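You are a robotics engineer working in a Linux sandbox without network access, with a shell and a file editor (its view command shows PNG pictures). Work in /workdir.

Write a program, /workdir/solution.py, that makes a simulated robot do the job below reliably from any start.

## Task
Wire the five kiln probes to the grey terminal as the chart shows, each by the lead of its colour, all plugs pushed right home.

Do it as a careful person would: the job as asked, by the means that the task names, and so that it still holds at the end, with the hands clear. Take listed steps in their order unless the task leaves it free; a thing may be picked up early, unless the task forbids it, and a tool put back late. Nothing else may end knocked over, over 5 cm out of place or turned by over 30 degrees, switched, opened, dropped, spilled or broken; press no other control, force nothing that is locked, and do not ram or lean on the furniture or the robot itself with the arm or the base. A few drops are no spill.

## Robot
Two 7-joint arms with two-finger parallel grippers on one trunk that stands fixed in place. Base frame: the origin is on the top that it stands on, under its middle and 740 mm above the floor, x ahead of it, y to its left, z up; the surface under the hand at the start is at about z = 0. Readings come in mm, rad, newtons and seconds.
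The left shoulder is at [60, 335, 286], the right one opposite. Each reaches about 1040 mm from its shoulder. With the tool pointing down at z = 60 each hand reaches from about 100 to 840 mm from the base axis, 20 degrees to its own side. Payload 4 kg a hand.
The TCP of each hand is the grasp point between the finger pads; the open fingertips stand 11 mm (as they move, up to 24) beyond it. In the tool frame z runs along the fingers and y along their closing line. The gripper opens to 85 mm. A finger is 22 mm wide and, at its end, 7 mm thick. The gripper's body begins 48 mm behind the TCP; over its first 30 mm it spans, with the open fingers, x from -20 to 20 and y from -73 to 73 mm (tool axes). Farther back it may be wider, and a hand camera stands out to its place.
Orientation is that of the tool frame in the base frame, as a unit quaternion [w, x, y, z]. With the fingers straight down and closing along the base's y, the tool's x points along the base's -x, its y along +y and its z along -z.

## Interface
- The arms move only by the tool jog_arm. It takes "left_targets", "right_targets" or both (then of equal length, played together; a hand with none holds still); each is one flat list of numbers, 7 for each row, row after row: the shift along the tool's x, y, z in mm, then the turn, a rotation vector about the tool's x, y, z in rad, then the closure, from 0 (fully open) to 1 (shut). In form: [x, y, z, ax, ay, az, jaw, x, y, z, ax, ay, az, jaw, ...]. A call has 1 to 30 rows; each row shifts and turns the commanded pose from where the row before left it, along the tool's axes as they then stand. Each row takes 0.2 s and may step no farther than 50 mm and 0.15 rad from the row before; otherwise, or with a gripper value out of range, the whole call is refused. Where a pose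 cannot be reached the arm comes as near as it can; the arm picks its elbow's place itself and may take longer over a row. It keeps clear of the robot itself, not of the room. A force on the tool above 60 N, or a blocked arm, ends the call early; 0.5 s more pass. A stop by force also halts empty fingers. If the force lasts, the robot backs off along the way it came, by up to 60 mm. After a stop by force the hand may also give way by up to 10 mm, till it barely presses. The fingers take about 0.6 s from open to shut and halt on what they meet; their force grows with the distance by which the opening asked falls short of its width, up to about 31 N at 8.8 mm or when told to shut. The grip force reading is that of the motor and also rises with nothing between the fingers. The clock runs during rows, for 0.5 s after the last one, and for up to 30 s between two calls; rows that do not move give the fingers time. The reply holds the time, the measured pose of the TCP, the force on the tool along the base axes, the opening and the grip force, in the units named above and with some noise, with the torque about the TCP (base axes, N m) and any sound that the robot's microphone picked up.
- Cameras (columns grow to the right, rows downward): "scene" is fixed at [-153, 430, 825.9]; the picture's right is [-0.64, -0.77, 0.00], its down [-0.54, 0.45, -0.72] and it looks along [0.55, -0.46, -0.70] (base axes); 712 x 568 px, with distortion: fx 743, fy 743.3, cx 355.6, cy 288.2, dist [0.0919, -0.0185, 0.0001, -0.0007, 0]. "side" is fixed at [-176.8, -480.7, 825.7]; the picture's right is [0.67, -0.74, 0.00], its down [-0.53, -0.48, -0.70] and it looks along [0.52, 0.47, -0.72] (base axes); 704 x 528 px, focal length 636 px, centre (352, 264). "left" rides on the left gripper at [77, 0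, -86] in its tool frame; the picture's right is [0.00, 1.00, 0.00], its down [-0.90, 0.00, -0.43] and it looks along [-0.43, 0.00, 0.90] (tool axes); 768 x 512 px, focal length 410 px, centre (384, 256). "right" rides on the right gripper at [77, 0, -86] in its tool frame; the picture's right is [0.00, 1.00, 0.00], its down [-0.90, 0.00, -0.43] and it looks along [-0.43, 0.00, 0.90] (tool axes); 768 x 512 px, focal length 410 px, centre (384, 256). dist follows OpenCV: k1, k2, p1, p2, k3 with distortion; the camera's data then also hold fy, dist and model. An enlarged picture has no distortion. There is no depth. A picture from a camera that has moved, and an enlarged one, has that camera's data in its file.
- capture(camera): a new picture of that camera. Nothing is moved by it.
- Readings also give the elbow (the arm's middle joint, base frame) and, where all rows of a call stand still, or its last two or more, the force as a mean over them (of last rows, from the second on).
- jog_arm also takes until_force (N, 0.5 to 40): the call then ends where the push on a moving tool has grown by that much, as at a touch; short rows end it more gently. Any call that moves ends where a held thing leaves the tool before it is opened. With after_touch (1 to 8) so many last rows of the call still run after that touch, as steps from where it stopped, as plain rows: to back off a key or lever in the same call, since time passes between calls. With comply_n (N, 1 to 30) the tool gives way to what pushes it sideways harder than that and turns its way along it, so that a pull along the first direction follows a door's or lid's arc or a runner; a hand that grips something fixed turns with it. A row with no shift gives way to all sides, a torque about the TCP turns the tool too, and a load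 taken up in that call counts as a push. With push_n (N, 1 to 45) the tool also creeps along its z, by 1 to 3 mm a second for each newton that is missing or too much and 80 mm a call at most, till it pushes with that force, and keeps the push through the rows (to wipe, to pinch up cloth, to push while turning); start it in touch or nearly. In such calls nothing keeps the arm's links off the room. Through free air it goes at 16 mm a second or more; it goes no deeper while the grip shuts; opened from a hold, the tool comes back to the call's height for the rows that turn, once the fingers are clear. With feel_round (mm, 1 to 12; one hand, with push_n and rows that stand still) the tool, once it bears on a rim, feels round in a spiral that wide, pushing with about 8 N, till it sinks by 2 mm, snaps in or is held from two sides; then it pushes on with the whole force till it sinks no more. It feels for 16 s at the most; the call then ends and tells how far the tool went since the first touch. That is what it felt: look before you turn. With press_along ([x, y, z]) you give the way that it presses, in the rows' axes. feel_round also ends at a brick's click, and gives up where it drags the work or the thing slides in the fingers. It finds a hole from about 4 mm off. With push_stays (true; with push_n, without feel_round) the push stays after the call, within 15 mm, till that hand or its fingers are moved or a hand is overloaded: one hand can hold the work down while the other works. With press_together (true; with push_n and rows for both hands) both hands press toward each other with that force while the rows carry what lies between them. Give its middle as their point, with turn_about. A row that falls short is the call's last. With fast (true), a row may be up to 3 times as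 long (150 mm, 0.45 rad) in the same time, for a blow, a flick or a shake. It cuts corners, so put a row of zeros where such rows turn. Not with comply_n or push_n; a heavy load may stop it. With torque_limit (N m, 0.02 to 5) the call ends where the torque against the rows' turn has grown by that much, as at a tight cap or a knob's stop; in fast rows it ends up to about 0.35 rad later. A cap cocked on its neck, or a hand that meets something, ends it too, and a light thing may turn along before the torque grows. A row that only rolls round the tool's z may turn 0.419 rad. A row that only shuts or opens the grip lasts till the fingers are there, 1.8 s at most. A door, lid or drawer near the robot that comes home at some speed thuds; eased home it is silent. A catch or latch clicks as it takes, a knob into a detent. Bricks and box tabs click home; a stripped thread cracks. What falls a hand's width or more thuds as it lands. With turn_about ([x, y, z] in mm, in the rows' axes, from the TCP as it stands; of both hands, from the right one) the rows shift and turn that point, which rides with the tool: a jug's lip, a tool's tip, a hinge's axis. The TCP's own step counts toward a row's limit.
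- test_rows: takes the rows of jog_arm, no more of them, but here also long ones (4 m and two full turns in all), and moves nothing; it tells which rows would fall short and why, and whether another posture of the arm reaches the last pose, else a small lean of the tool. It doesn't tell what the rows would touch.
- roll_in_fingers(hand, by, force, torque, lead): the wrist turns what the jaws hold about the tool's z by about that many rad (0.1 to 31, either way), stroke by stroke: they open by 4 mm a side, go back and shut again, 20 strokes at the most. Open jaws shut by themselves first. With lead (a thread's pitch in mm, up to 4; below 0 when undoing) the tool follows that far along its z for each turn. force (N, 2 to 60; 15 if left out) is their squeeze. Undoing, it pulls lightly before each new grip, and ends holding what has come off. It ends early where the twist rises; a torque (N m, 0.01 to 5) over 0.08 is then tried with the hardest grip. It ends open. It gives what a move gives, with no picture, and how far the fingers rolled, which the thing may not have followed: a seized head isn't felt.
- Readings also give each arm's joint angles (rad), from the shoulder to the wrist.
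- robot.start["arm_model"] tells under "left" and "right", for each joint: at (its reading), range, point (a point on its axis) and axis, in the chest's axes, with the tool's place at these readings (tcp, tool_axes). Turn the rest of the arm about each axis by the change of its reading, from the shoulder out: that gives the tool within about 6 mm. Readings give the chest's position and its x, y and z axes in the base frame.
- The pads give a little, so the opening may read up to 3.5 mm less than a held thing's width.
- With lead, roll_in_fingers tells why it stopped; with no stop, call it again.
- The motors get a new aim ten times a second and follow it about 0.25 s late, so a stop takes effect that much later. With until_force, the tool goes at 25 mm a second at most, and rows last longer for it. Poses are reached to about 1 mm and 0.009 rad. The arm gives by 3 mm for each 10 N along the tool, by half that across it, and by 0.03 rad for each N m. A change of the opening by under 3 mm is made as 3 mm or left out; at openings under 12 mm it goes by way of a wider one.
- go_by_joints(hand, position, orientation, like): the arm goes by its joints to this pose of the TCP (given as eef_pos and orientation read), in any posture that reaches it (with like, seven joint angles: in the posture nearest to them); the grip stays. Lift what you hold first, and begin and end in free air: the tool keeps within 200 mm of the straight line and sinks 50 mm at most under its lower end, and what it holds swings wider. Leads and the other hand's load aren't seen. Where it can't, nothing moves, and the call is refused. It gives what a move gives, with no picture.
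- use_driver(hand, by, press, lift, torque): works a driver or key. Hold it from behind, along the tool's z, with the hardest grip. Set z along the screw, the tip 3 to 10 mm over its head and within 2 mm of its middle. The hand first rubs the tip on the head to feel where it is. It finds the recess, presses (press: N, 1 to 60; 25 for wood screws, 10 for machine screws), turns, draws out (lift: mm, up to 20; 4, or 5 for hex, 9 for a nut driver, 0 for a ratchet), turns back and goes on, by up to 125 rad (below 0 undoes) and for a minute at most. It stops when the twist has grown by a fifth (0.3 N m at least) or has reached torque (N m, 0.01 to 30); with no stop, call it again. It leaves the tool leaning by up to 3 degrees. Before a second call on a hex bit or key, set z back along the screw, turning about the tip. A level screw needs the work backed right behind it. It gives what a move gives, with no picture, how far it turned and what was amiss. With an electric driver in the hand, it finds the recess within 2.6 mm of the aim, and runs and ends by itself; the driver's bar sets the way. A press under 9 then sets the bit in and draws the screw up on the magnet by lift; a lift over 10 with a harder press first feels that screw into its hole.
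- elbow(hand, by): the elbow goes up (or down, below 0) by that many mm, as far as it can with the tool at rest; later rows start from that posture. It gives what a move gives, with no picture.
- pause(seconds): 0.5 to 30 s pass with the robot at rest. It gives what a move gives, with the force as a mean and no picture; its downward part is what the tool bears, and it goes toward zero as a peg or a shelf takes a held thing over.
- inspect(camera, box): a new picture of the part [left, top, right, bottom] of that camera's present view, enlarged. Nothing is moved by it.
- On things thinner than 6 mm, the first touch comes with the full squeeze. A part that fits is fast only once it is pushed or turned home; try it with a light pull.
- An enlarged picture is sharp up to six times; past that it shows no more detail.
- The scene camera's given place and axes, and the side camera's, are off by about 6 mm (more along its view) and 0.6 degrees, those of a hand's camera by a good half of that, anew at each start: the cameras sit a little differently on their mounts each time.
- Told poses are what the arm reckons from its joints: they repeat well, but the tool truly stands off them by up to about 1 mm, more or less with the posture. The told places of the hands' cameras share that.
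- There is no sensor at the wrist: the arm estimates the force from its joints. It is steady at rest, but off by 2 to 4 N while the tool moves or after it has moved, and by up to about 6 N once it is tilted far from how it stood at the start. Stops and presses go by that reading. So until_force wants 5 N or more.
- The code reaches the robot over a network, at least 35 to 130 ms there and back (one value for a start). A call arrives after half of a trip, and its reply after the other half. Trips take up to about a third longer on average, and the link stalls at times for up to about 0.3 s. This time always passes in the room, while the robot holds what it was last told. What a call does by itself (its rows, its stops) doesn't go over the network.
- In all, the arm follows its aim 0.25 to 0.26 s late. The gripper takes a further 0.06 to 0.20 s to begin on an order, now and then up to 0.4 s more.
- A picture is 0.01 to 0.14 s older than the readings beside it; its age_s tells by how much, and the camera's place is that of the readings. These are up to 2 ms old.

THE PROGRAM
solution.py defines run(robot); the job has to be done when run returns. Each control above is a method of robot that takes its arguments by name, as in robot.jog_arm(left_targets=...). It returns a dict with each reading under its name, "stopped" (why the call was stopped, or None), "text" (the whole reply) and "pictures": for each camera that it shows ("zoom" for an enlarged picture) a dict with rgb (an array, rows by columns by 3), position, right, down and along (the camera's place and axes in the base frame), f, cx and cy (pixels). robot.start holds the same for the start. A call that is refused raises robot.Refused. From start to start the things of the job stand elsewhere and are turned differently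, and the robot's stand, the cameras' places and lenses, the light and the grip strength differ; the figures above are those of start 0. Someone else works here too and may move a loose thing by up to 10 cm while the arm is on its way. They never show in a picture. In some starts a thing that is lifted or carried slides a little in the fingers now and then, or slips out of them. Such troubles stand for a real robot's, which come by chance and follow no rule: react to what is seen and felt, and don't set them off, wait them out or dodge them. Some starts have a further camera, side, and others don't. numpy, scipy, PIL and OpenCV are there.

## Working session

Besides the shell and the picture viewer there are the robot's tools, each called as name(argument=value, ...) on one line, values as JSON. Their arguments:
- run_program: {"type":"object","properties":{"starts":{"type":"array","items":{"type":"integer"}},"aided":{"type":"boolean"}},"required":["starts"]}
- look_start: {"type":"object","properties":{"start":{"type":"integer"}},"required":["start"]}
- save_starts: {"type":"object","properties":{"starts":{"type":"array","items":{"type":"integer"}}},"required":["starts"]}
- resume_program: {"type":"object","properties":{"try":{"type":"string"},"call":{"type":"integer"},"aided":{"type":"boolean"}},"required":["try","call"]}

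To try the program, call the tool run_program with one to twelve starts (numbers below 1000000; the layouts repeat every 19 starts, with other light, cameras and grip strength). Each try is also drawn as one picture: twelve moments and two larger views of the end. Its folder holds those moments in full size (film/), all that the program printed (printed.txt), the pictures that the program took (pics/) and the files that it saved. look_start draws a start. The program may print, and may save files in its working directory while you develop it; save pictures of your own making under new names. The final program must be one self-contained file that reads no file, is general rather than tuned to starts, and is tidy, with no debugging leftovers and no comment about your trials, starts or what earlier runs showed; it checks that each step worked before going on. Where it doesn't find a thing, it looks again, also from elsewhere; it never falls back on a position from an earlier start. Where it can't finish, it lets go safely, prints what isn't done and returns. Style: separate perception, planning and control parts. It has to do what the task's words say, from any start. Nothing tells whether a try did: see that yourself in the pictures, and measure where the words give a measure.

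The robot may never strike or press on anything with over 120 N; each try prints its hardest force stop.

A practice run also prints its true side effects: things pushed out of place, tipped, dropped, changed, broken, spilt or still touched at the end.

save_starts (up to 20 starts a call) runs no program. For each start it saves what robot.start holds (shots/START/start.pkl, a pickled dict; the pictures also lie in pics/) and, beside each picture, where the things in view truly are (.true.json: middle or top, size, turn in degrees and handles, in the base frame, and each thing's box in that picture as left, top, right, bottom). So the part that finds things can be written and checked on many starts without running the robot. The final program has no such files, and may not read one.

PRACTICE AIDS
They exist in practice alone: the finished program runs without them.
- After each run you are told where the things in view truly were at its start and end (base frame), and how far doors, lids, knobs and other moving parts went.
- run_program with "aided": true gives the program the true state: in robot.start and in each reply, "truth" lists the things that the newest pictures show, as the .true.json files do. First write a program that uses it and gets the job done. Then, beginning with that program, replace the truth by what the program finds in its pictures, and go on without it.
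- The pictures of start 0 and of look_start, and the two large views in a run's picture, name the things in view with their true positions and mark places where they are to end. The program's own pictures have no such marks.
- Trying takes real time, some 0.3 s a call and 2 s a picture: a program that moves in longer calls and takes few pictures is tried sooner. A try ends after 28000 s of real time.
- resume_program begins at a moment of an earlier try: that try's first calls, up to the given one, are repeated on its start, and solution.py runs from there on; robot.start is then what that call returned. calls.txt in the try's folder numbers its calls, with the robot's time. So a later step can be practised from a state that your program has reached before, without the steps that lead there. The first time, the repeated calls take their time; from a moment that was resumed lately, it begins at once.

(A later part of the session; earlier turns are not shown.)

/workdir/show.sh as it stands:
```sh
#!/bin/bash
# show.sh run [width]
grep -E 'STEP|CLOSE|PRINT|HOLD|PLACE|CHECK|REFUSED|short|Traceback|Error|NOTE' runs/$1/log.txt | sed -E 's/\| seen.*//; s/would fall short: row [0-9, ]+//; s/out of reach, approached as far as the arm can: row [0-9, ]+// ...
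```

View /workdir/view/a.png

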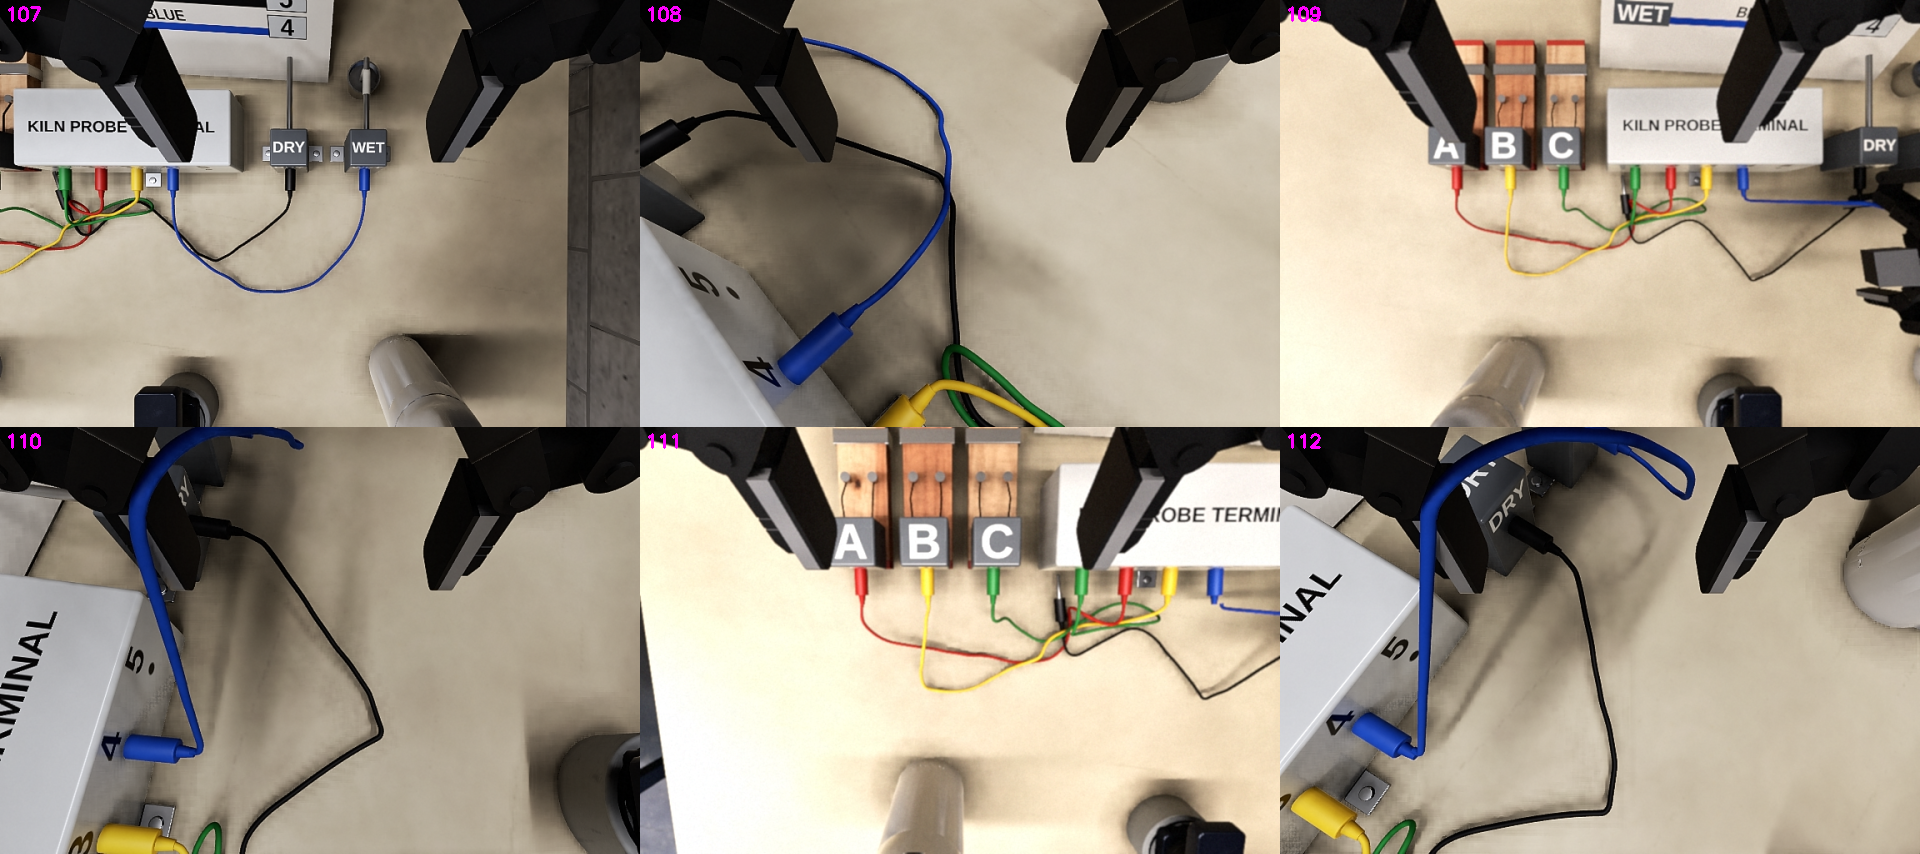

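```bash
cd /workdir && ./show.sh 010_start28 150 | grep -v HOLD | grep -v "CLOSE \[" | sed -E 's/^\[ *([0-9]+)\.[0-9] +[0-9]+\]/\1/; s/turn 0 pitch 0 aside 0 //'
```

```text
15 #15   jog r 9  [441.8, -240.1, 414.6] yaw -8.8 pitch -21.8 F [0.6, -3.4, 1.1] op 85.2 0.1 q [-0.09  0.5  -0.46  0.97  0.03  2.05  2.64]
16 #16   jog l 1  [427.1, 182.5, 417.0] yaw 0.2 pitch -20.0 F [0.6, -2.6, 1.0] op 85.2 0.0 q [-2.85 -0.45 -3.06  0.98 -0.13  2.05  2.89]  
17 #17   jog r 2  [441.3, -237.3, 414.4] yaw -8.3 pitch -21.6 F [0.5, -3.3, 1.5] op 85.2 0.1 q [-0.05  0.49 -0.39  0.97  0.01  2.05  2.67]
17 REFUSED go_by_joints it found no way there; nothing moved
17 STEP right red barrel at [ 375. -354.] yaw -105 -> [457.  50.] cost -1.76 risk 0.00 p011 
43 #34   jog l 11  [444.2, 246.0, 411.6] yaw 10.0 pitch -21.3 F [1.1, 2.4, 0.5] op 85.2 0.2 q [-3.02 -0.46 -3.05  0.99 -0.13  2.05  2.88] 
44 #35   jog l 2  [442.7, 242.8, 411.5] yaw 9.6 pitch -21.3 F [2.1, 1.0, 1.5] op 85.2 0.0 q [-3.01 -0.46 -3.05  1.   -0.13  2.05  2.88]  [
46 #36   jog r 3  [431.2, -187.9, 404.0] yaw -0.2 pitch -23.1 F [0.0, -2.1, 1.5] op 28.5 0.0 q [-0.03  0.56 -0.64  0.96  0.1   2.05  2.58]
47 REFUSED go_by_joints it found no way there; nothing moved
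47 STEP left blue barrel at [337. 375.] yaw 96 -> [458. -51.] cost -1.64 risk 0.00 p015 
73 #54   jog r 11  [442.6, -240.6, 412.9] yaw -9.0 pitch -21.7 F [0.4, -2.6, 1.6] op 84.9 0.2 q [-0.05  0.5  -0.39  0.97  0.01  2.05  2.67
75 #55   jog l 3  [432.4, 178.8, 394.5] yaw 0.1 pitch -23.3 F [1.0, -1.6, 0.2] op 28.5 0.0 q [-2.85 -0.51 -3.06  0.99 -0.14  2.05  2.89]  
76 #56   jog r 2  [441.6, -238.2, 412.9] yaw -8.4 pitch -22.2 F [0.1, -2.8, 1.7] op 84.9 0.0 q [-0.05  0.5  -0.39  0.97  0.01  2.05  2.67]
77 REFUSED go_by_joints it found no way there; nothing moved
77 #60 test_rows left hand (row 5: joint 1, 7 at its end (1 is at the shoulder); short by 29.0 mm and 0.192 rad)
77 STEP right blue ends at [ 428. -163.] yaw -76 turn -90 pitch -20 aside 0 -> None cost -1.29 risk 0.00 p019 
84 CLOSE none p020 blue(429,-162,-76;1.0)
88 #64   jog l 22  [444.2, 245.4, 412.1] yaw 10.2 pitch -21.2 F [2.1, 1.5, 1.2] op 85.2 0.1 q [-3.02 -0.46 -3.06  0.99 -0.13  2.05  2.88] 
88 #65   jog l 2  [442.8, 242.8, 411.9] yaw 9.6 pitch -21.2 F [1.8, 2.0, 1.8] op 85.2 0.0 q [-3.01 -0.46 -3.06  1.   -0.13  2.05  2.89]  [
92 #66   jog r 14  [428.4, -197.9, 404.5] yaw -8.3 pitch -25.3 F [0.1, -2.7, 0.6] op 84.9 0.1 q [-0.05  0.55 -0.55  0.98  0.02  2.05  2.52
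92 REFUSED go_by_joints it found no way there; nothing moved
92 #69 test_rows left hand (row 5: joint 1, 7 at its end (1 is at the shoulder); short by 30.0 mm and 0.192 rad)
92 STEP left red barrel at [360. 179.] yaw 72 -> None cost -0.70 risk 0.00 p022 
103 PLACE [305.09 158.58] yaw 72
111 #80   jog r 13  [441.8, -237.6, 414.3] yaw -8.6 pitch -21.7 F [-1.2, -2.5, 1.6] op 84.9 0.0 q [-0.08  0.5  -0.46  0.96  0.04  2.05  2.6
114 #81   jog l 5  [423.9, 195.1, 399.2] yaw 4.6 pitch -24.3 F [0.9, -0.5, 0.8] op 24.5 0.2 q [-2.9  -0.47 -3.06  1.03 -0.15  2.05  2.86]  
115 #82   jog r 2  [440.8, -234.4, 415.0] yaw -8.2 pitch -21.5 F [-0.2, -2.6, 1.2] op 84.9 0.1 q [-0.08  0.5  -0.47  0.97  0.04  2.05  2.64
116 REFUSED go_by_joints it found no way there; nothing moved
116 STEP left blue ends at [ 428. -163.] yaw -77 turn 90 pitch 0 aside -5 -> None cost -1.62 risk 0.00 p025 
121 CLOSE none p026 blue(428,-162,-76;1.0) black(363,-243,-83;0.9) black(438,-189,-62;0.4)
125 #89   jog r 11  [442.6, -238.3, 414.2] yaw -8.6 pitch -21.7 F [-1.1, -3.1, 1.2] op 84.9 0.0 q [-0.09  0.51 -0.48  0.96  0.04  2.05  2.6
127 #90   jog l 3  [431.0, 171.1, 394.5] yaw 1.1 pitch -23.5 F [2.2, -0.7, 0.4] op 85.2 0.1 q [-2.84 -0.51 -3.06  0.98 -0.15  2.05  2.86]  
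128 #91   jog r 2  [441.4, -235.5, 415.7] yaw -8.0 pitch -21.6 F [-0.4, -3.3, 0.9] op 84.9 0.0 q [-0.09  0.5  -0.48  0.96  0.04  2.05  2.64
128 REFUSED go_by_joints it found no way there; nothing moved
128 #94 test_rows left hand (row 5: joint 1, 7 at its end (1 is at the shoulder); short by 33.0 mm and 0.175 rad)
128 STEP left black barrel at [388. 281.] yaw 87 -> [ 459. -101.] cost 0.21 risk 0.00 p028 
153 #109   jog r 12  [442.3, -239.4, 416.7] yaw -8.5 pitch -21.4 F [-0.1, -2.5, 0.9] op 84.9 0.0 q [-0.1   0.5  -0.49  0.96  0.05  2.05  2.
156 #110   jog l 4  [433.4, 172.0, 391.4] yaw -0.0 pitch -23.7 F [1.0, -1.8, 0.5] op 28.5 0.1 q [-2.84 -0.52 -3.06  0.98 -0.14  2.05  2.88]
157 #111   jog r 2  [441.2, -235.8, 417.0] yaw -8.1 pitch -21.2 F [0.3, -3.3, 1.4] op 84.9 0.0 q [-0.1   0.5  -0.5   0.97  0.04  2.05  2.63
158 REFUSED go_by_joints it found no way there; nothing moved
158 STEP right black barrel at [ 381. -249.] yaw -78 -> [ 460. -216.] cost -1.56 risk 0.00 p032 
184 #129   jog l 9  [443.5, 245.3, 412.1] yaw 9.8 pitch -21.2 F [0.8, 0.9, 1.2] op 84.9 0.0 q [-3.01 -0.46 -3.05  1.   -0.13  2.05  2.89]  
184 #130   jog l 2  [442.1, 242.3, 411.9] yaw 9.4 pitch -21.2 F [1.2, 0.7, 1.4] op 84.9 0.1 q [-3.01 -0.45 -3.05  1.   -0.13  2.05  2.89]  
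185 #131   jog r 1  [433.2, -200.9, 399.5] yaw -0.1 pitch -23.8 F [0.2, -2.5, 0.5] op 28.5 0.1 q [ 0.04  0.53 -0.42  0.97  0.03  2.05  2.69
187 REFUSED go_by_joints it found no way there; nothing moved
187 #135 test_rows left hand (row 5: joint 1, 7 at its end (1 is at the shoulder); short by 32.0 mm and 0.175 rad)
187 STEP right green barrel at [ 303. -263.] yaw -90 -> [457. 100.] cost 0.46 risk 0.00 p036 
215 #150   jog l 12  [443.0, 244.8, 411.5] yaw 9.8 pitch -21.1 F [2.1, 0.7, 1.5] op 84.9 0.1 q [-3.01 -0.46 -3.05  1.   -0.13  2.05  2.89] 
216 #151   jog l 2  [441.8, 242.0, 411.1] yaw 9.3 pitch -21.4 F [1.3, 0.4, 2.3] op 84.9 0.1 q [-3.01 -0.46 -3.05  1.   -0.13  2.05  2.89]  
218 #152   jog r 4  [433.1, -178.2, 397.8] yaw 0.1 pitch -23.7 F [-0.1, -0.8, 0.7] op 28.5 0.1 q [ 0.09  0.55 -0.43  0.95  0.03  2.05  2.65
219 REFUSED go_by_joints it found no way there; nothing moved
219 #156 test_rows left hand (row 5: joint 1, 7 at its end (1 is at the shoulder); short by 33.0 mm and 0.192 rad)
219 STEP left green ends at [286. 267.] yaw 100 turn -90 pitch -20 aside 0 -> None cost 0.71 risk 0.00 p040 
231 PLACE [331.75 253.54] yaw 100
240 #169   jog r 10  [441.4, -238.3, 411.8] yaw -8.5 pitch -22.0 F [-0.6, -2.9, 0.9] op 85.2 0.2 q [-0.04  0.49 -0.36  0.98  0.    2.05  2.
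242 #170   jog l 2  [425.5, 203.4, 398.8] yaw 1.0 pitch -23.9 F [-0.1, -0.6, 0.2] op 41.9 0.1 q [-2.9  -0.47 -3.05  1.03 -0.13  2.05  2.93]
243 #171   jog r 2  [440.1, -235.1, 411.6] yaw -7.9 pitch -22.0 F [0.0, -3.4, 1.1] op 85.2 0.0 q [-0.03  0.49 -0.36  0.98  0.    2.05  2.68
245 REFUSED go_by_joints it found no way there; nothing moved
245 STEP left green barrel at [343. 260.] yaw 66 -> [457. 200.] cost -3.44 risk 0.00 p043 
269 #189   jog r 9  [442.0, -238.9, 415.4] yaw -8.5 pitch -21.8 F [0.9, -3.0, 0.6] op 85.2 0.0 q [-0.    0.48 -0.29  0.97 -0.03  2.05  2.71
270 #190   jog l 1  [429.7, 200.7, 398.0] yaw 0.0 pitch -23.5 F [1.8, 0.2, 0.3] op 28.5 0.1 q [-2.89 -0.48 -3.06  1.01 -0.12  2.05  2.94]  
271 #191   jog r 2  [441.0, -235.7, 416.5] yaw -7.8 pitch -21.5 F [0.8, -2.9, 0.2] op 85.2 0.0 q [ 0.    0.48 -0.29  0.97 -0.03  2.05  2.71
273 REFUSED go_by_joints it found no way there; nothing moved
273 #195 test_rows left hand (row 7: joint 1, 7 at its end (1 is at the shoulder); short by 31.0 mm and 0.209 rad)
273 #196 test_rows left hand (row 3: joint 3, 7 at its end (1 is at the shoulder); short by 68.0 mm and 0.017 rad)
273 #197 test_rows right hand (row 2: the arm would meet the other arm; short by 13.0 mm and 0.0 rad; no clear posture reaches the last pos
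273 #198 test_rows left hand (row 3: joint 3, 7 at its end (1 is at the shoulder); short by 68.0 mm and 0.017 rad)
273 #199 test_rows left hand (row 3: joint 3, 7 at its end (1 is at the shoulder); short by 68.0 mm and 0.017 rad)
273 #200 test_rows right hand (row 2: the arm would meet the other arm; short by 9.0 mm and 0.0 rad; no clear posture reaches the last pose
273 #201 test_rows right hand (row 2: the arm would meet the other arm; short by 18.0 mm and 0.017 rad; no clear posture reaches the last p
273 #202 test_rows left hand (row 2: joint 3, 7 at its end (1 is at the shoulder); short by 86.0 mm and 0.087 rad)
273 #203 test_rows right hand (row 3: the arm would meet the other arm; short by 11.0 mm and 0.035 rad; no clear posture reaches the last p
273 STEP right yellow ends at [209. 259.] yaw 82 turn -90 pitch -20 aside 0 -> None cost 2.99 risk 0.00 p047 
287 PLACE [316.41 210.96] yaw 83
288 PRINT The yellow plug needs another try: the arm didn't get there.
293 #214   jog l 12  [443.4, 245.8, 412.0] yaw 10.3 pitch -21.3 F [1.8, 1.7, 1.2] op 85.2 0.1 q [-3.02 -0.46 -3.05  0.99 -0.13  2.05  2.88]
294 #215   jog l 2  [442.9, 242.9, 410.9] yaw 9.5 pitch -21.3 F [1.0, 0.4, 1.6] op 85.2 0.1 q [-3.01 -0.46 -3.05  1.   -0.13  2.05  2.89]  
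295 #216   jog r 4  [424.2, -175.1, 402.4] yaw -0.5 pitch -23.9 F [-0.5, -2.5, 1.5] op 23.9 0.1 q [ 0.12  0.52 -0.36  0.97 -0.02  2.05  2.6
296 REFUSED go_by_joints it found no way there; nothing moved
296 #220 test_rows left hand (row 7: joint 3, 7 at its end (1 is at the shoulder); short by 12.0 mm and 0.035 rad)
296 STEP left red neck at [242. 171.] yaw 96 -> None cost 2.10 risk 0.10 p050 
309 PLACE [294.71 118.18] yaw 95
315 #232   jog r 16  [442.4, -238.6, 416.1] yaw -8.7 pitch -21.7 F [1.2, -2.5, 1.0] op 84.9 0.1 q [ 0.01  0.48 -0.26  0.97 -0.04  2.05  2.7
319 #233   jog l 8  [423.3, 192.3, 401.1] yaw 6.0 pitch -24.1 F [0.4, -1.9, 1.2] op 18.0 0.0 q [-2.89 -0.47 -3.05  1.03 -0.16  2.05  2.83] 
319 #234   jog r 2  [441.6, -235.8, 417.0] yaw -8.1 pitch -21.4 F [1.3, -2.5, 1.2] op 84.9 0.0 q [ 0.01  0.48 -0.27  0.97 -0.04  2.05  2.72
321 REFUSED go_by_joints it found no way there; nothing moved
321 #238 test_rows left hand (row 6: joint 1, 7 at its end (1 is at the shoulder); short by 36.0 mm and 0.175 rad)
321 STEP left yellow barrel at [303. 224.] yaw 43 -> [456. 275.] cost 0.96 risk 0.00 p053 
353 #258   jog r 10  [441.3, -238.0, 413.6] yaw -8.6 pitch -21.7 F [0.5, -2.6, 0.4] op 84.9 0.1 q [-0.01  0.48 -0.31  0.97 -0.02  2.05  2.6
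355 #259   jog l 3  [431.9, 202.1, 394.7] yaw 0.1 pitch -23.8 F [1.4, -0.5, 0.5] op 28.5 0.0 q [-2.89 -0.49 -3.06  1.01 -0.12  2.05  2.94] 
356 #260   jog r 2  [440.6, -235.9, 413.6] yaw -8.0 pitch -21.7 F [0.0, -2.5, 1.4] op 84.9 0.1 q [-0.03  0.49 -0.37  0.97  0.01  2.05  2.68
357 REFUSED go_by_joints it found no way there; nothing moved
357 #264 test_rows left hand (row 5: joint 1, 7 at its end (1 is at the shoulder); short by 37.0 mm and 0.175 rad)
357 STEP right yellow barrel at [ 165. -115.] yaw -106 -> [458.   0.] cost -0.94 risk 0.00 p057 
385 #279   jog l 10  [442.9, 244.5, 411.4] yaw 9.7 pitch -21.4 F [1.8, 1.2, 2.2] op 85.2 0.0 q [-3.01 -0.46 -3.06  0.99 -0.13  2.05  2.89] 
386 #280   jog l 2  [442.3, 241.2, 411.1] yaw 9.2 pitch -21.4 F [1.1, 0.6, 1.9] op 85.2 0.2 q [-3.   -0.46 -3.06  0.99 -0.13  2.05  2.89]  
387 #281   jog r 2  [432.5, -184.2, 397.7] yaw 0.0 pitch -23.9 F [0.5, -2.1, 2.0] op 28.5 0.0 q [ 0.04  0.56 -0.52  0.96  0.07  2.05  2.62]
389 REFUSED go_by_joints it found no way there; nothing moved
389 #285 test_rows left hand (row 5: joint 1, 7 at its end (1 is at the shoulder); short by 37.0 mm and 0.175 rad)
389 STEP left red pin at [305. 116.] yaw 70 -> None cost 2.61 risk 0.06 p061 
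400 PLACE [315.19 181.22] yaw 94
407 #296   jog r 16  [442.3, -239.0, 415.8] yaw -8.6 pitch -21.8 F [0.1, -1.7, 0.7] op 85.2 0.0 q [-0.1   0.51 -0.49  0.96  0.04  2.05  2.6
409 #297   jog l 8  [424.6, 199.7, 401.3] yaw 6.2 pitch -24.3 F [1.2, -0.3, 0.0] op 18.0 0.1 q [-2.91 -0.47 -3.06  1.03 -0.16  2.05  2.84] 
410 #298   jog r 2  [441.0, -236.2, 416.8] yaw -8.0 pitch -21.6 F [-0.5, -2.1, 0.8] op 85.2 0.2 q [-0.1   0.5  -0.5   0.96  0.04  2.05  2.6
412 REFUSED go_by_joints it found no way there; nothing moved
412 #302 test_rows left hand (row 6: joint 1, 7 at its end (1 is at the shoulder); short by 31.0 mm and 0.209 rad)
412 STEP right blue cable at [ 362. -123.] yaw -45 -> None cost 6.02 risk 0.00 p064 
437 #314   jog l 12  [443.3, 244.2, 411.6] yaw 9.7 pitch -21.1 F [2.0, 1.6, 1.1] op 85.2 0.1 q [-3.01 -0.46 -3.06  1.   -0.13  2.05  2.88] 
437 #315   jog l 2  [441.9, 241.2, 411.4] yaw 9.1 pitch -21.4 F [1.5, 1.3, 1.2] op 85.2 0.1 q [-3.01 -0.46 -3.06  1.   -0.13  2.05  2.89]  
439 #316   jog r 4  [420.0, -194.6, 403.5] yaw -2.6 pitch -24.6 F [-0.1, -2.7, 0.4] op 18.0 0.0 q [ 0.02  0.52 -0.48  1.    0.02  2.05  2.6
440 REFUSED go_by_joints it found no way there; nothing moved
440 STEP right blue barrel at [ 308. -127.] yaw 8 -> [ 460. -321.] cost -1.22 risk 0.09 p067 
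464 #334   jog l 9  [443.2, 244.8, 412.2] yaw 9.7 pitch -21.3 F [2.0, 1.3, 1.3] op 85.2 0.1 q [-3.01 -0.46 -3.06  1.   -0.13  2.05  2.89]  
465 #335   jog l 2  [441.4, 241.7, 411.6] yaw 9.3 pitch -21.3 F [2.5, 1.6, 1.5] op 85.2 0.0 q [-3.   -0.45 -3.06  1.   -0.13  2.05  2.89]  
466 #336   jog r 2  [433.7, -209.3, 400.9] yaw -0.0 pitch -23.5 F [-0.3, -2.5, 0.4] op 28.5 0.0 q [ 0.02  0.53 -0.44  0.98  0.04  2.05  2.7
467 REFUSED go_by_joints it found no way there; nothing moved
467 #340 test_rows left hand (row 5: joint 1, 7 at its end (1 is at the shoulder); short by 34.0 mm and 0.192 rad)
467 STEP left red cable at [277. 114.] yaw 70 -> None cost 6.04 risk 0.18 p071 
478 PRINT The red plug needs another try: the fingers missed it.
480 #349   jog r 14  [442.0, -238.4, 415.8] yaw -8.6 pitch -21.6 F [-0.9, -2.6, 0.6] op 84.9 0.0 q [-0.1   0.51 -0.49  0.96  0.04  2.05  2.
483 #350   jog l 6  [421.8, 192.3, 400.1] yaw 4.8 pitch -24.4 F [0.1, -1.4, -0.1] op 18.0 0.0 q [-2.89 -0.47 -3.05  1.03 -0.16  2.05  2.85]
484 #351   jog r 2  [440.9, -235.5, 416.6] yaw -8.0 pitch -21.6 F [-1.1, -3.4, 1.0] op 84.9 0.0 q [-0.09  0.51 -0.49  0.96  0.04  2.05  2.6
485 REFUSED go_by_joints it found no way there; nothing moved
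485 #355 test_rows left hand (row 5: joint 1, 7 at its end (1 is at the shoulder); short by 34.0 mm and 0.192 rad)
485 STEP right red cable at [268.  85.] yaw -105 -> None cost 6.27 risk 0.22 p074 
497 PRINT The red plug needs another try: the fingers missed it.
500 #364   jog l 17  [443.8, 244.5, 411.6] yaw 9.9 pitch -21.2 F [1.7, 0.4, 2.2] op 84.9 0.0 q [-3.02 -0.46 -3.06  1.   -0.13  2.05  2.88] 
501 #365   jog l 2  [442.3, 241.7, 411.4] yaw 9.4 pitch -21.2 F [1.0, 1.1, 0.8] op 84.9 0.2 q [-3.01 -0.46 -3.06  1.   -0.13  2.05  2.89]  
503 #366   jog r 10  [424.3, -187.2, 404.6] yaw -5.1 pitch -24.9 F [-1.0, -1.6, 0.8] op 18.0 0.0 q [ 0.02  0.53 -0.49  0.98  0.01  2.05  2.
505 REFUSED go_by_joints it found no way there; nothing moved
505 #370 test_rows left hand (row 5: joint 1, 7 at its end (1 is at the shoulder); short by 34.0 mm and 0.192 rad)
505 STEP left red cable at [276. 114.] yaw 70 -> None cost 7.53 risk 0.19 p077 
515 PRINT The red plug needs another try: the fingers missed it.
518 #379   jog r 14  [442.0, -237.5, 414.3] yaw -8.4 pitch -21.6 F [0.3, -3.1, 1.3] op 85.2 0.1 q [-0.08  0.51 -0.47  0.96  0.04  2.05  2.6
520 #380   jog l 6  [422.2, 192.2, 400.2] yaw 4.9 pitch -24.4 F [0.5, -0.3, 0.1] op 18.0 0.0 q [-2.89 -0.47 -3.05  1.03 -0.16  2.05  2.85] 
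521 #381   jog r 2  [440.8, -235.3, 415.2] yaw -8.0 pitch -21.5 F [0.1, -3.6, 1.5] op 85.2 0.0 q [-0.09  0.5  -0.48  0.97  0.04  2.05  2.64
< truncated lines 137-205 >
...244.7, 411.5] yaw 10.1 pitch -21.2 F [1.3, 1.0, 2.0] op 85.2 0.0 q [-3.01 -0.46 -3.05  0.99 -0.13  2.05  2.88]
750 #544   jog l 2  [443.0, 241.7, 411.5] yaw 9.6 pitch -21.2 F [0.6, 0.4, 1.9] op 85.2 0.0 q [-3.01 -0.46 -3.05  1.   -0.13  2.05  2.88]  
752 #545   jog r 8  [419.8, -187.0, 405.0] yaw -5.0 pitch -24.9 F [-0.8, -0.8, 0.4] op 24.5 0.0 q [ 0.03  0.52 -0.47  0.99  0.    2.05  2.5
754 REFUSED go_by_joints it found no way there; nothing moved
754 #549 test_rows left hand (row 5: joint 1, 7 at its end (1 is at the shoulder); short by 40.0 mm and 0.157 rad)
754 STEP left red cable at [185.  52.] yaw 45 -> None cost 8.58 risk 0.00 p110 
776 #561   jog r 14  [441.8, -238.7, 414.8] yaw -8.6 pitch -21.7 F [-0.3, -2.0, 0.9] op 84.9 0.1 q [-0.08  0.5  -0.46  0.96  0.04  2.05  2.
779 #562   jog l 6  [413.8, 188.9, 401.4] yaw 2.5 pitch -24.5 F [-0.1, -1.0, 1.5] op 18.0 0.2 q [-2.87 -0.46 -3.05  1.04 -0.15  2.05  2.87]
780 #563   jog r 2  [440.1, -235.8, 416.0] yaw -8.2 pitch -21.5 F [0.2, -2.2, 0.2] op 84.9 0.1 q [-0.08  0.5  -0.47  0.97  0.03  2.05  2.64
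781 REFUSED go_by_joints it found no way there; nothing moved
781 #567 test_rows left hand (row 7: joint 1, 7 at its end (1 is at the shoulder); short by 42.0 mm and 0.175 rad)
781 STEP right red barrel at [93. 85.] yaw 101 turn 180 pitch 0 aside 0 -> None cost 8.86 risk 0.00 p113 
792 PLACE [131.31  67.08] yaw 101
800 #578   jog l 14  [444.8, 243.9, 412.1] yaw 10.0 pitch -20.9 F [1.0, 1.5, 2.4] op 84.9 0.3 q [-3.01 -0.46 -3.06  0.99 -0.13  2.05  2.88]
800 #579   jog l 2  [443.3, 241.6, 412.0] yaw 9.5 pitch -21.2 F [1.5, 1.9, 2.8] op 84.9 0.1 q [-3.01 -0.46 -3.06  0.99 -0.14  2.05  2.88]  
802 #580   jog r 6  [418.5, -189.4, 407.3] yaw -4.1 pitch -24.4 F [-1.1, -1.1, 0.3] op 23.6 0.1 q [ 0.04  0.5  -0.43  1.   -0.01  2.05  2.6
804 REFUSED go_by_joints it found no way there; nothing moved
804 #584 test_rows left hand (row 7: joint 1, 7 at its end (1 is at the shoulder); short by 40.0 mm and 0.175 rad)
804 STEP left red cable at [186.  66.] yaw 40 -> None cost 8.68 risk 0.00 p116 
826 #596   jog r 14  [442.6, -239.0, 415.9] yaw -8.7 pitch -21.4 F [-0.8, -2.6, -1.0] op 85.2 0.0 q [-0.11  0.51 -0.51  0.96  0.05  2.05  2
829 #597   jog l 6  [413.7, 189.3, 401.9] yaw 3.1 pitch -24.4 F [-1.1, -0.4, 1.1] op 18.0 0.0 q [-2.87 -0.46 -3.05  1.04 -0.15  2.05  2.86]
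830 #598   jog r 2  [441.6, -236.1, 416.0] yaw -8.3 pitch -21.4 F [-0.7, -1.6, -0.7] op 85.2 0.1 q [-0.05  0.49 -0.39  0.97  0.01  2.05  2.
832 REFUSED go_by_joints it found no way there; nothing moved
832 #602 test_rows left hand (row 7: joint 1, 7 at its end (1 is at the shoulder); short by 41.0 mm and 0.192 rad)
832 STEP left red cable at [215.  72.] yaw 5 -> None cost 9.14 risk 0.00 p119 
853 #614   jog r 13  [442.2, -238.8, 416.9] yaw -8.7 pitch -21.5 F [-0.1, -2.3, 0.9] op 85.2 0.1 q [-0.11  0.51 -0.51  0.96  0.05  2.05  2.
856 #615   jog l 5  [414.1, 191.8, 400.4] yaw 1.2 pitch -24.4 F [-0.4, -1.8, 0.1] op 18.0 0.1 q [-2.87 -0.46 -3.06  1.05 -0.14  2.05  2.9 ]
857 #616   jog r 3  [438.9, -230.1, 418.1] yaw -6.8 pitch -21.0 F [-0.2, -3.2, 0.7] op 85.2 0.0 q [ 0.1   0.46 -0.12  0.98 -0.09  2.05  2.7
858 REFUSED go_by_joints it found no way there; nothing moved
860 #620   jog l 3  [438.7, 249.1, 358.1] yaw 0.6 pitch -30.4 F [0.2, -0.6, 2.2] op 84.9 0.0 q [-2.99 -0.57 -3.04  1.05 -0.1   2.05  3.06] 
860 #620   jog r 3  [447.3, -259.5, 375.8] yaw -3.5 pitch -27.3 F [0.3, -0.9, 0.7] op 85.2 0.1 q [ 0.01  0.56 -0.2   1.   -0.03  2.05  2.87
861 #621   jog l 2  [441.6, 254.6, 352.6] yaw 0.7 pitch -30.9 F [1.0, -1.9, 2.5] op 84.9 0.1 q [-3.   -0.58 -3.03  1.05 -0.09  2.05  3.07] 
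862 #622   jog r 2  [450.8, -270.2, 362.6] yaw -2.4 pitch -29.0 F [-0.4, -1.2, 1.3] op 85.2 0.1 q [-0.08  0.6  -0.36  1.    0.05  2.05  2.8
862 REFUSED go_by_joints it found no way there; nothing moved
862 STEP left red cable at [215.  85.] yaw -15 -> None cost 9.28 risk 0.00 p124 
886 #636   jog r 14  [441.8, -238.3, 414.9] yaw -8.6 pitch -21.5 F [1.2, -2.9, 0.4] op 85.2 0.0 q [-0.01  0.48 -0.3   0.97 -0.02  2.05  2.7
889 #637   jog l 6  [413.7, 186.8, 400.2] yaw 0.9 pitch -24.5 F [0.7, -0.8, 1.3] op 18.3 0.1 q [-2.84 -0.47 -3.02  1.04 -0.15  2.05  2.9 ] 
890 #638   jog r 2  [440.5, -236.6, 414.1] yaw -7.9 pitch -22.1 F [0.7, -2.3, 1.6] op 85.2 0.1 q [-0.05  0.5  -0.39  0.97  0.01  2.05  2.67
892 REFUSED go_by_joints it found no way there; nothing moved
894 #642   jog r 3  [448.5, -260.0, 377.9] yaw -4.7 pitch -26.7 F [-0.5, -2.2, 1.5] op 85.2 0.1 q [-0.09  0.57 -0.4   1.    0.04  2.05  2.7
895 #643   jog l 1  [441.7, 254.4, 352.2] yaw 0.8 pitch -30.9 F [-0.4, -1.4, 1.8] op 85.2 0.0 q [-3.01 -0.58 -3.06  1.05 -0.09  2.05  3.06]
896 #644   jog r 2  [450.6, -268.8, 366.3] yaw -3.4 pitch -28.6 F [-0.1, -2.1, 0.2] op 85.2 0.2 q [ 0.01  0.58 -0.15  1.   -0.04  2.05  2.9
896 REFUSED go_by_joints it found no way there; nothing moved
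896 #647 test_rows left hand (row 4: the arm would meet the robot's body; short by 72.0 mm and 0.0 rad)
896 #648 test_rows right hand (row 3: the arm would meet the robot's body; short by 73.0 mm and 0.0 rad)
896 #649 test_rows left hand (row 4: the arm would meet the robot's body; short by 72.0 mm and 0.0 rad)
896 STEP left red cable at [133.  29.] yaw 55 -> None cost 8.70 risk 0.00 p129 
918 #661   jog r 14  [441.8, -238.1, 412.9] yaw -8.6 pitch -21.9 F [0.4, -4.6, 0.3] op 85.2 0.0 q [-0.04  0.49 -0.38  0.97  0.01  2.05  2.6
921 #662   jog l 6  [414.6, 188.3, 402.4] yaw 3.0 pitch -24.3 F [-0.1, -0.7, 0.1] op 17.7 0.0 q [-2.87 -0.46 -3.05  1.04 -0.15  2.05  2.86]
922 #663   jog r 2  [441.1, -235.8, 413.0] yaw -7.8 pitch -21.7 F [0.3, -3.8, -0.1] op 85.2 0.1 q [-0.04  0.49 -0.38  0.97  0.01  2.05  2.6
923 REFUSED go_by_joints it found no way there; nothing moved
926 #667   jog r 3  [448.0, -260.3, 376.7] yaw -4.7 pitch -27.4 F [-0.6, -1.0, 1.9] op 85.2 0.1 q [-0.08  0.58 -0.38  0.99  0.04  2.05  2.7
926 #668   jog l 1  [441.6, 255.6, 352.4] yaw 1.0 pitch -30.9 F [1.1, -0.6, 2.6] op 85.2 0.1 q [-3.01 -0.58 -3.06  1.05 -0.09  2.05  3.06] 
927 #669   jog r 2  [451.1, -270.5, 362.3] yaw -3.2 pitch -29.0 F [0.0, -1.9, 1.4] op 85.2 0.1 q [-0.08  0.6  -0.35  1.    0.04  2.05  2.84
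927 REFUSED go_by_joints it found no way there; nothing moved
927 #672 test_rows left hand (row 4: the arm would meet the robot's body; short by 41.0 mm and 0.0 rad)
927 #673 test_rows right hand (row 3: the arm would meet the robot's body; short by 45.0 mm and 0.0 rad)
927 #674 test_rows left hand (row 4: the arm would meet the robot's body; short by 43.0 mm and 0.0 rad)
927 STEP left red cable at [133.  26.] yaw 55 -> None cost 8.65 risk 0.00 p134 
949 #686   jog r 14  [442.3, -239.1, 413.4] yaw -8.9 pitch -21.7 F [0.6, -2.1, -0.3] op 85.2 0.0 q [-0.01  0.48 -0.3   0.97 -0.02  2.05  2.
952 #687   jog l 6  [413.7, 186.9, 402.4] yaw 3.0 pitch -24.0 F [-0.2, -1.5, 0.0] op 18.3 0.0 q [-2.86 -0.46 -3.05  1.04 -0.15  2.05  2.86]
953 #688   jog r 2  [441.6, -237.0, 413.7] yaw -8.5 pitch -21.9 F [0.1, -1.9, 0.4] op 85.2 0.1 q [-0.04  0.49 -0.38  0.97  0.01  2.05  2.67
955 REFUSED go_by_joints it found no way there; nothing moved
957 #692   jog r 3  [448.6, -261.3, 377.0] yaw -4.5 pitch -27.1 F [-0.1, -1.0, 1.9] op 85.2 0.1 q [-0.09  0.58 -0.4   0.99  0.04  2.05  2.7
957 #693   jog l 1  [441.2, 255.8, 351.4] yaw 0.9 pitch -31.2 F [-0.3, -0.2, 2.3] op 85.2 0.0 q [-3.02 -0.58 -3.06  1.05 -0.09  2.05  3.06]
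958 #694   jog r 2  [451.1, -268.8, 365.7] yaw -3.8 pitch -28.6 F [-0.4, -1.9, 1.9] op 85.2 0.1 q [ 0.01  0.58 -0.17  1.   -0.03  2.05  2.9
958 REFUSED go_by_joints it found no way there; nothing moved
958 #697 test_rows left hand (row 4: the arm would meet the robot's body; short by 31.0 mm and 0.0 rad)
958 STEP left red cable at [215.  64.] yaw 0 -> None cost 9.18 risk 0.00 p139 
981 #709   jog r 13  [442.4, -238.6, 416.4] yaw -8.6 pitch -21.3 F [-0.1, -2.4, 0.6] op 85.2 0.1 q [ 0.01  0.48 -0.26  0.97 -0.04  2.05  2.
983 #710   jog l 5  [413.9, 190.6, 402.1] yaw 1.0 pitch -24.4 F [0.8, -1.3, 1.4] op 18.3 0.1 q [-2.87 -0.46 -3.06  1.04 -0.14  2.05  2.89] 
984 #711   jog r 2  [440.9, -235.7, 417.7] yaw -7.9 pitch -21.2 F [0.4, -3.1, -0.7] op 85.2 0.1 q [ 0.01  0.47 -0.27  0.97 -0.04  2.05  2.7
985 REFUSED go_by_joints it found no way there; nothing moved
987 #715   jog l 4  [441.7, 256.0, 352.3] yaw 0.9 pitch -30.9 F [1.5, -0.7, 1.7] op 85.2 0.1 q [-3.02 -0.58 -3.06  1.05 -0.09  2.05  3.06] 
987 #715   jog r 4  [446.6, -254.9, 391.0] yaw -5.4 pitch -25.1 F [-1.5, -1.9, 1.2] op 85.2 0.1 q [-0.1   0.55 -0.44  0.99  0.05  2.05  2.7
988 #716   jog l 1  [442.8, 258.2, 350.2] yaw 0.9 pitch -31.2 F [0.9, -0.9, 1.2] op 85.2 0.0 q [-3.02 -0.59 -3.06  1.05 -0.08  2.05  3.06] 
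989 #717   jog r 2  [449.5, -266.6, 370.9] yaw -3.9 pitch -27.7 F [-1.2, -1.5, -0.6] op 85.2 0.0 q [-0.08  0.58 -0.36  1.    0.04  2.05  2.
989 REFUSED go_by_joints it found no way there; nothing moved
998 #724 test_rows right hand (row 3: the arm would meet the robot's body; short by 49.0 mm and 0.0 rad)
998 #725 test_rows left hand (row 4: the arm would meet the robot's body; short by 39.0 mm and 0.0 rad)
998 #726 test_rows right hand (row 3: the arm would meet the robot's body; short by 39.0 mm and 0.0 rad)
998 #727 test_rows left hand (row 4: the arm would meet the robot's body; short by 49.0 mm and 0.0 rad)
998 #728 test_rows right hand (row 5: the arm would meet the robot's body; short by 49.0 mm and 0.0 rad)
998 #729 test_rows left hand (row 6: the arm would meet the robot's body; short by 39.0 mm and 0.0 rad)
998 #730 test_rows right hand (row 6: the arm would meet the robot's body; short by 39.0 mm and 0.0 rad)
998 STEP left red cable at [215.  66.] yaw -10 -> None cost 10.10 risk 0.00 p146 
1022 #742   jog r 13  [442.1, -239.6, 414.0] yaw -8.6 pitch -21.9 F [0.7, -1.5, 1.7] op 85.2 0.0 q [-0.01  0.48 -0.3   0.97 -0.02  2.05  2.7
1025 #743   jog l 5  [413.6, 192.8, 403.8] yaw 0.1 pitch -24.1 F [0.1, 0.4, 1.3] op 18.3 0.0 q [-0.1   0.56 -0.78  1.02  0.14  2.05  2.52]  
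1025 #744   jog r 2  [440.3, -235.8, 415.0] yaw -8.1 pitch -21.7 F [0.6, -2.8, 1.0] op 85.2 0.2 q [-0.01  0.48 -0.3   0.98 -0.03  2.05  2.71
1030 #748   jog l 3  [440.1, 251.6, 360.9] yaw 0.3 pitch -30.0 F [0.3, -1.6, 2.1] op 85.2 0.1 q [-0.02  0.59 -0.34  1.03  0.03  2.05  2.84] 
1030 #748   jog r 3  [446.4, -254.2, 389.1] yaw -5.4 pitch -25.2 F [-0.4, -1.3, 1.5] op 85.2 0.0 q [-0.09  0.55 -0.43  0.99  0.05  2.05  2.7
1031 #749   jog l 2  [445.9, 264.6, 353.2] yaw 0.5 pitch -30.7 F [0.6, -1.5, 2.2] op 85.2 0.0 q [-0.03  0.61 -0.3   1.03  0.04  2.05  2.88] 
1031 #750   jog r 2  [449.6, -266.1, 370.2] yaw -3.8 pitch -28.0 F [-0.6, -1.4, 1.2] op 85.2 0.0 q [-0.08  0.59 -0.36  1.    0.04  2.05  2.8
1034 STEP left red cable at [215.  76.] yaw -15 -> None cost 10.10 risk 0.00 p153 
1057 #767   jog r 13  [440.2, -236.1, 413.0] yaw -7.9 pitch -21.7 F [0.0, -3.0, 1.9] op 85.2 0.0 q [-0.04  0.49 -0.38  0.98  0.01  2.05  2.6
1058 #768   jog l 5  [416.5, 193.5, 404.4] yaw -0.4 pitch -24.4 F [0.6, -0.6, 1.1] op 17.7 0.0 q [ 0.04  0.51 -0.45  1.01  0.02  2.05  2.67]
1059 #769   jog r 2  [440.2, -234.3, 413.0] yaw -7.6 pitch -21.7 F [-0.1, -3.5, 1.5] op 85.2 0.1 q [-0.04  0.49 -0.38  0.97  0.01  2.05  2.6
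1061 STEP right red cable at [210.  95.] yaw -20 -> None cost 9.31 risk 0.00 p156 
1088 #783   jog l 15  [444.2, 240.3, 413.7] yaw 9.2 pitch -22.0 F [1.3, 0.6, 1.3] op 85.2 0.0 q [-0.07  0.51 -0.43  0.96  0.03  2.06  2.65] 
1089 #784   jog l 2  [442.2, 236.6, 413.5] yaw 8.4 pitch -22.0 F [2.4, 0.6, 1.6] op 85.2 0.1 q [-0.07  0.51 -0.44  0.96  0.03  2.05  2.65]  
1091 #785   jog r 7  [418.1, -185.0, 405.0] yaw -0.9 pitch -24.2 F [0.2, -2.0, 1.1] op 18.3 0.2 q [ 0.04  0.52 -0.49  1.    0.03  2.05  2.62
1093 STEP left red barrel at [ 343. -156.] yaw -10 -> [456. 349.] cost 0.51 risk 0.42 p159 
1109 PRINT The red plug needs another try: it sits badly in the fingers.
1118 #801   jog r 11  [443.1, -240.7, 415.1] yaw -9.2 pitch -21.6 F [0.4, -3.6, 0.8] op 85.2 0.0 q [-0.09  0.51 -0.47  0.96  0.04  2.05  2.6
1119 #802   jog l 3  [424.7, 199.8, 402.7] yaw 0.4 pitch -24.0 F [-0.5, -0.8, 0.5] op 27.3 0.0 q [ 0.02  0.52 -0.48  1.    0.04  2.05  2.66]
1120 #803   jog r 2  [441.8, -237.8, 416.2] yaw -8.4 pitch -21.6 F [-0.4, -3.2, 0.6] op 85.2 0.1 q [-0.1   0.5  -0.47  0.96  0.03  2.05  2.6
1121 STEP right red cable at [302. 163.] yaw -50 -> None cost 8.76 risk 0.00 p163 
1147 #817   jog l 16  [443.2, 240.6, 414.9] yaw 9.0 pitch -21.6 F [1.3, -0.5, 0.8] op 85.2 0.0 q [-0.09  0.51 -0.46  0.96  0.04  2.05  2.64]
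1147 #818   jog l 2  [441.7, 237.9, 414.0] yaw 8.5 pitch -21.6 F [2.2, 0.2, 1.3] op 85.2 0.0 q [-0.06  0.5  -0.41  0.97  0.02  2.05  2.66]  
1150 #819   jog r 8  [419.6, -183.1, 405.5] yaw -2.4 pitch -24.6 F [-0.6, -2.1, 1.3] op 17.7 0.1 q [ 0.08  0.51 -0.39  0.99 -0.02  2.05  2.6
1151 #823 test_rows right hand (row 3: the arm would meet the other arm; short by 9.0 mm and 0.017 rad; no clear posture reaches the last po
1151 STEP right red cable at [132. 178.] yaw -90 -> None cost 8.63 risk 0.00 p166 
1157 CLOSE none p167 red(131,216,85;1.0)
1160 #827   jog l 13  [441.8, 239.1, 412.6] yaw 8.5 pitch -22.0 F [0.9, 1.0, 1.5] op 85.2 0.0 q [-0.05  0.5  -0.38  0.97  0.01  2.05  2.68] 
1161 #828   jog l 2  [440.5, 237.2, 412.7] yaw 8.0 pitch -21.9 F [1.4, 1.5, 1.4] op 85.2 0.1 q [-0.04  0.49 -0.38  0.97  0.01  2.05  2.68]  
1163 #829   jog r 5  [418.4, -183.4, 406.5] yaw -3.9 pitch -24.6 F [-0.5, -0.2, 0.9] op 85.2 0.0 q [ 0.02  0.52 -0.5   0.99  0.01  2.05  2.5
1163 STEP right red cable at [129. 184.] yaw -95 -> None cost 9.11 risk 0.08 p169 
1169 CLOSE none p170 red(131,217,85;1.0)
1172 #835   jog l 13  [440.5, 238.9, 412.3] yaw 8.2 pitch -21.9 F [1.8, 0.4, 0.7] op 85.2 0.0 q [-0.06  0.49 -0.4   0.98  0.01  2.05  2.67] 
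1173 #836   jog l 2  [436.8, 229.3, 413.5] yaw 6.4 pitch -22.1 F [1.7, 1.1, 0.5] op 85.2 0.1 q [-0.1   0.52 -0.56  0.97  0.07  2.05  2.62]  
1175 #837   jog r 5  [418.9, -181.0, 407.4] yaw -4.4 pitch -24.3 F [-0.7, -1.5, 1.8] op 85.2 0.1 q [-0.01  0.53 -0.59  0.99  0.04  2.05  2.5
1175 STEP right red barrel at [131. 217.] yaw 85 turn 180 pitch 0 aside 0 -> None cost 9.63 risk 0.00 p172 
1186 PLACE [188.14  91.25] yaw 85
1194 #850   jog l 16  [442.9, 239.5, 412.9] yaw 8.9 pitch -22.0 F [0.9, 1.5, 0.5] op 85.2 0.1 q [-0.05  0.5  -0.38  0.97  0.01  2.05  2.67] 
1194 #851   jog l 2  [441.8, 237.4, 412.4] yaw 8.4 pitch -21.8 F [1.3, 1.1, 1.4] op 85.2 0.1 q [-0.04  0.5  -0.39  0.97  0.01  2.05  2.67]  
1197 #852   jog r 8  [419.1, -187.8, 407.0] yaw -4.7 pitch -24.4 F [-1.0, -1.0, 1.3] op 24.5 0.0 q [ 0.03  0.52 -0.48  0.99  0.01  2.05  2.5
1198 STEP left red barrel at [132.  84.] yaw 154 -> [456. 349.] cost 2.56 risk 0.00 p175 
1229 CHECK p178 [('red', 29.0), ('yellow', 29.0), ('green', 28.5), ('red', 28.5), ('green', 28.0)]
1229 CHECK p179 [('blue', 27.0), ('black', 27.0), ('yellow', 29.0), ('blue', 28.0), ('black', 28.0)]
1229 PRINT All five probes are wired.
```

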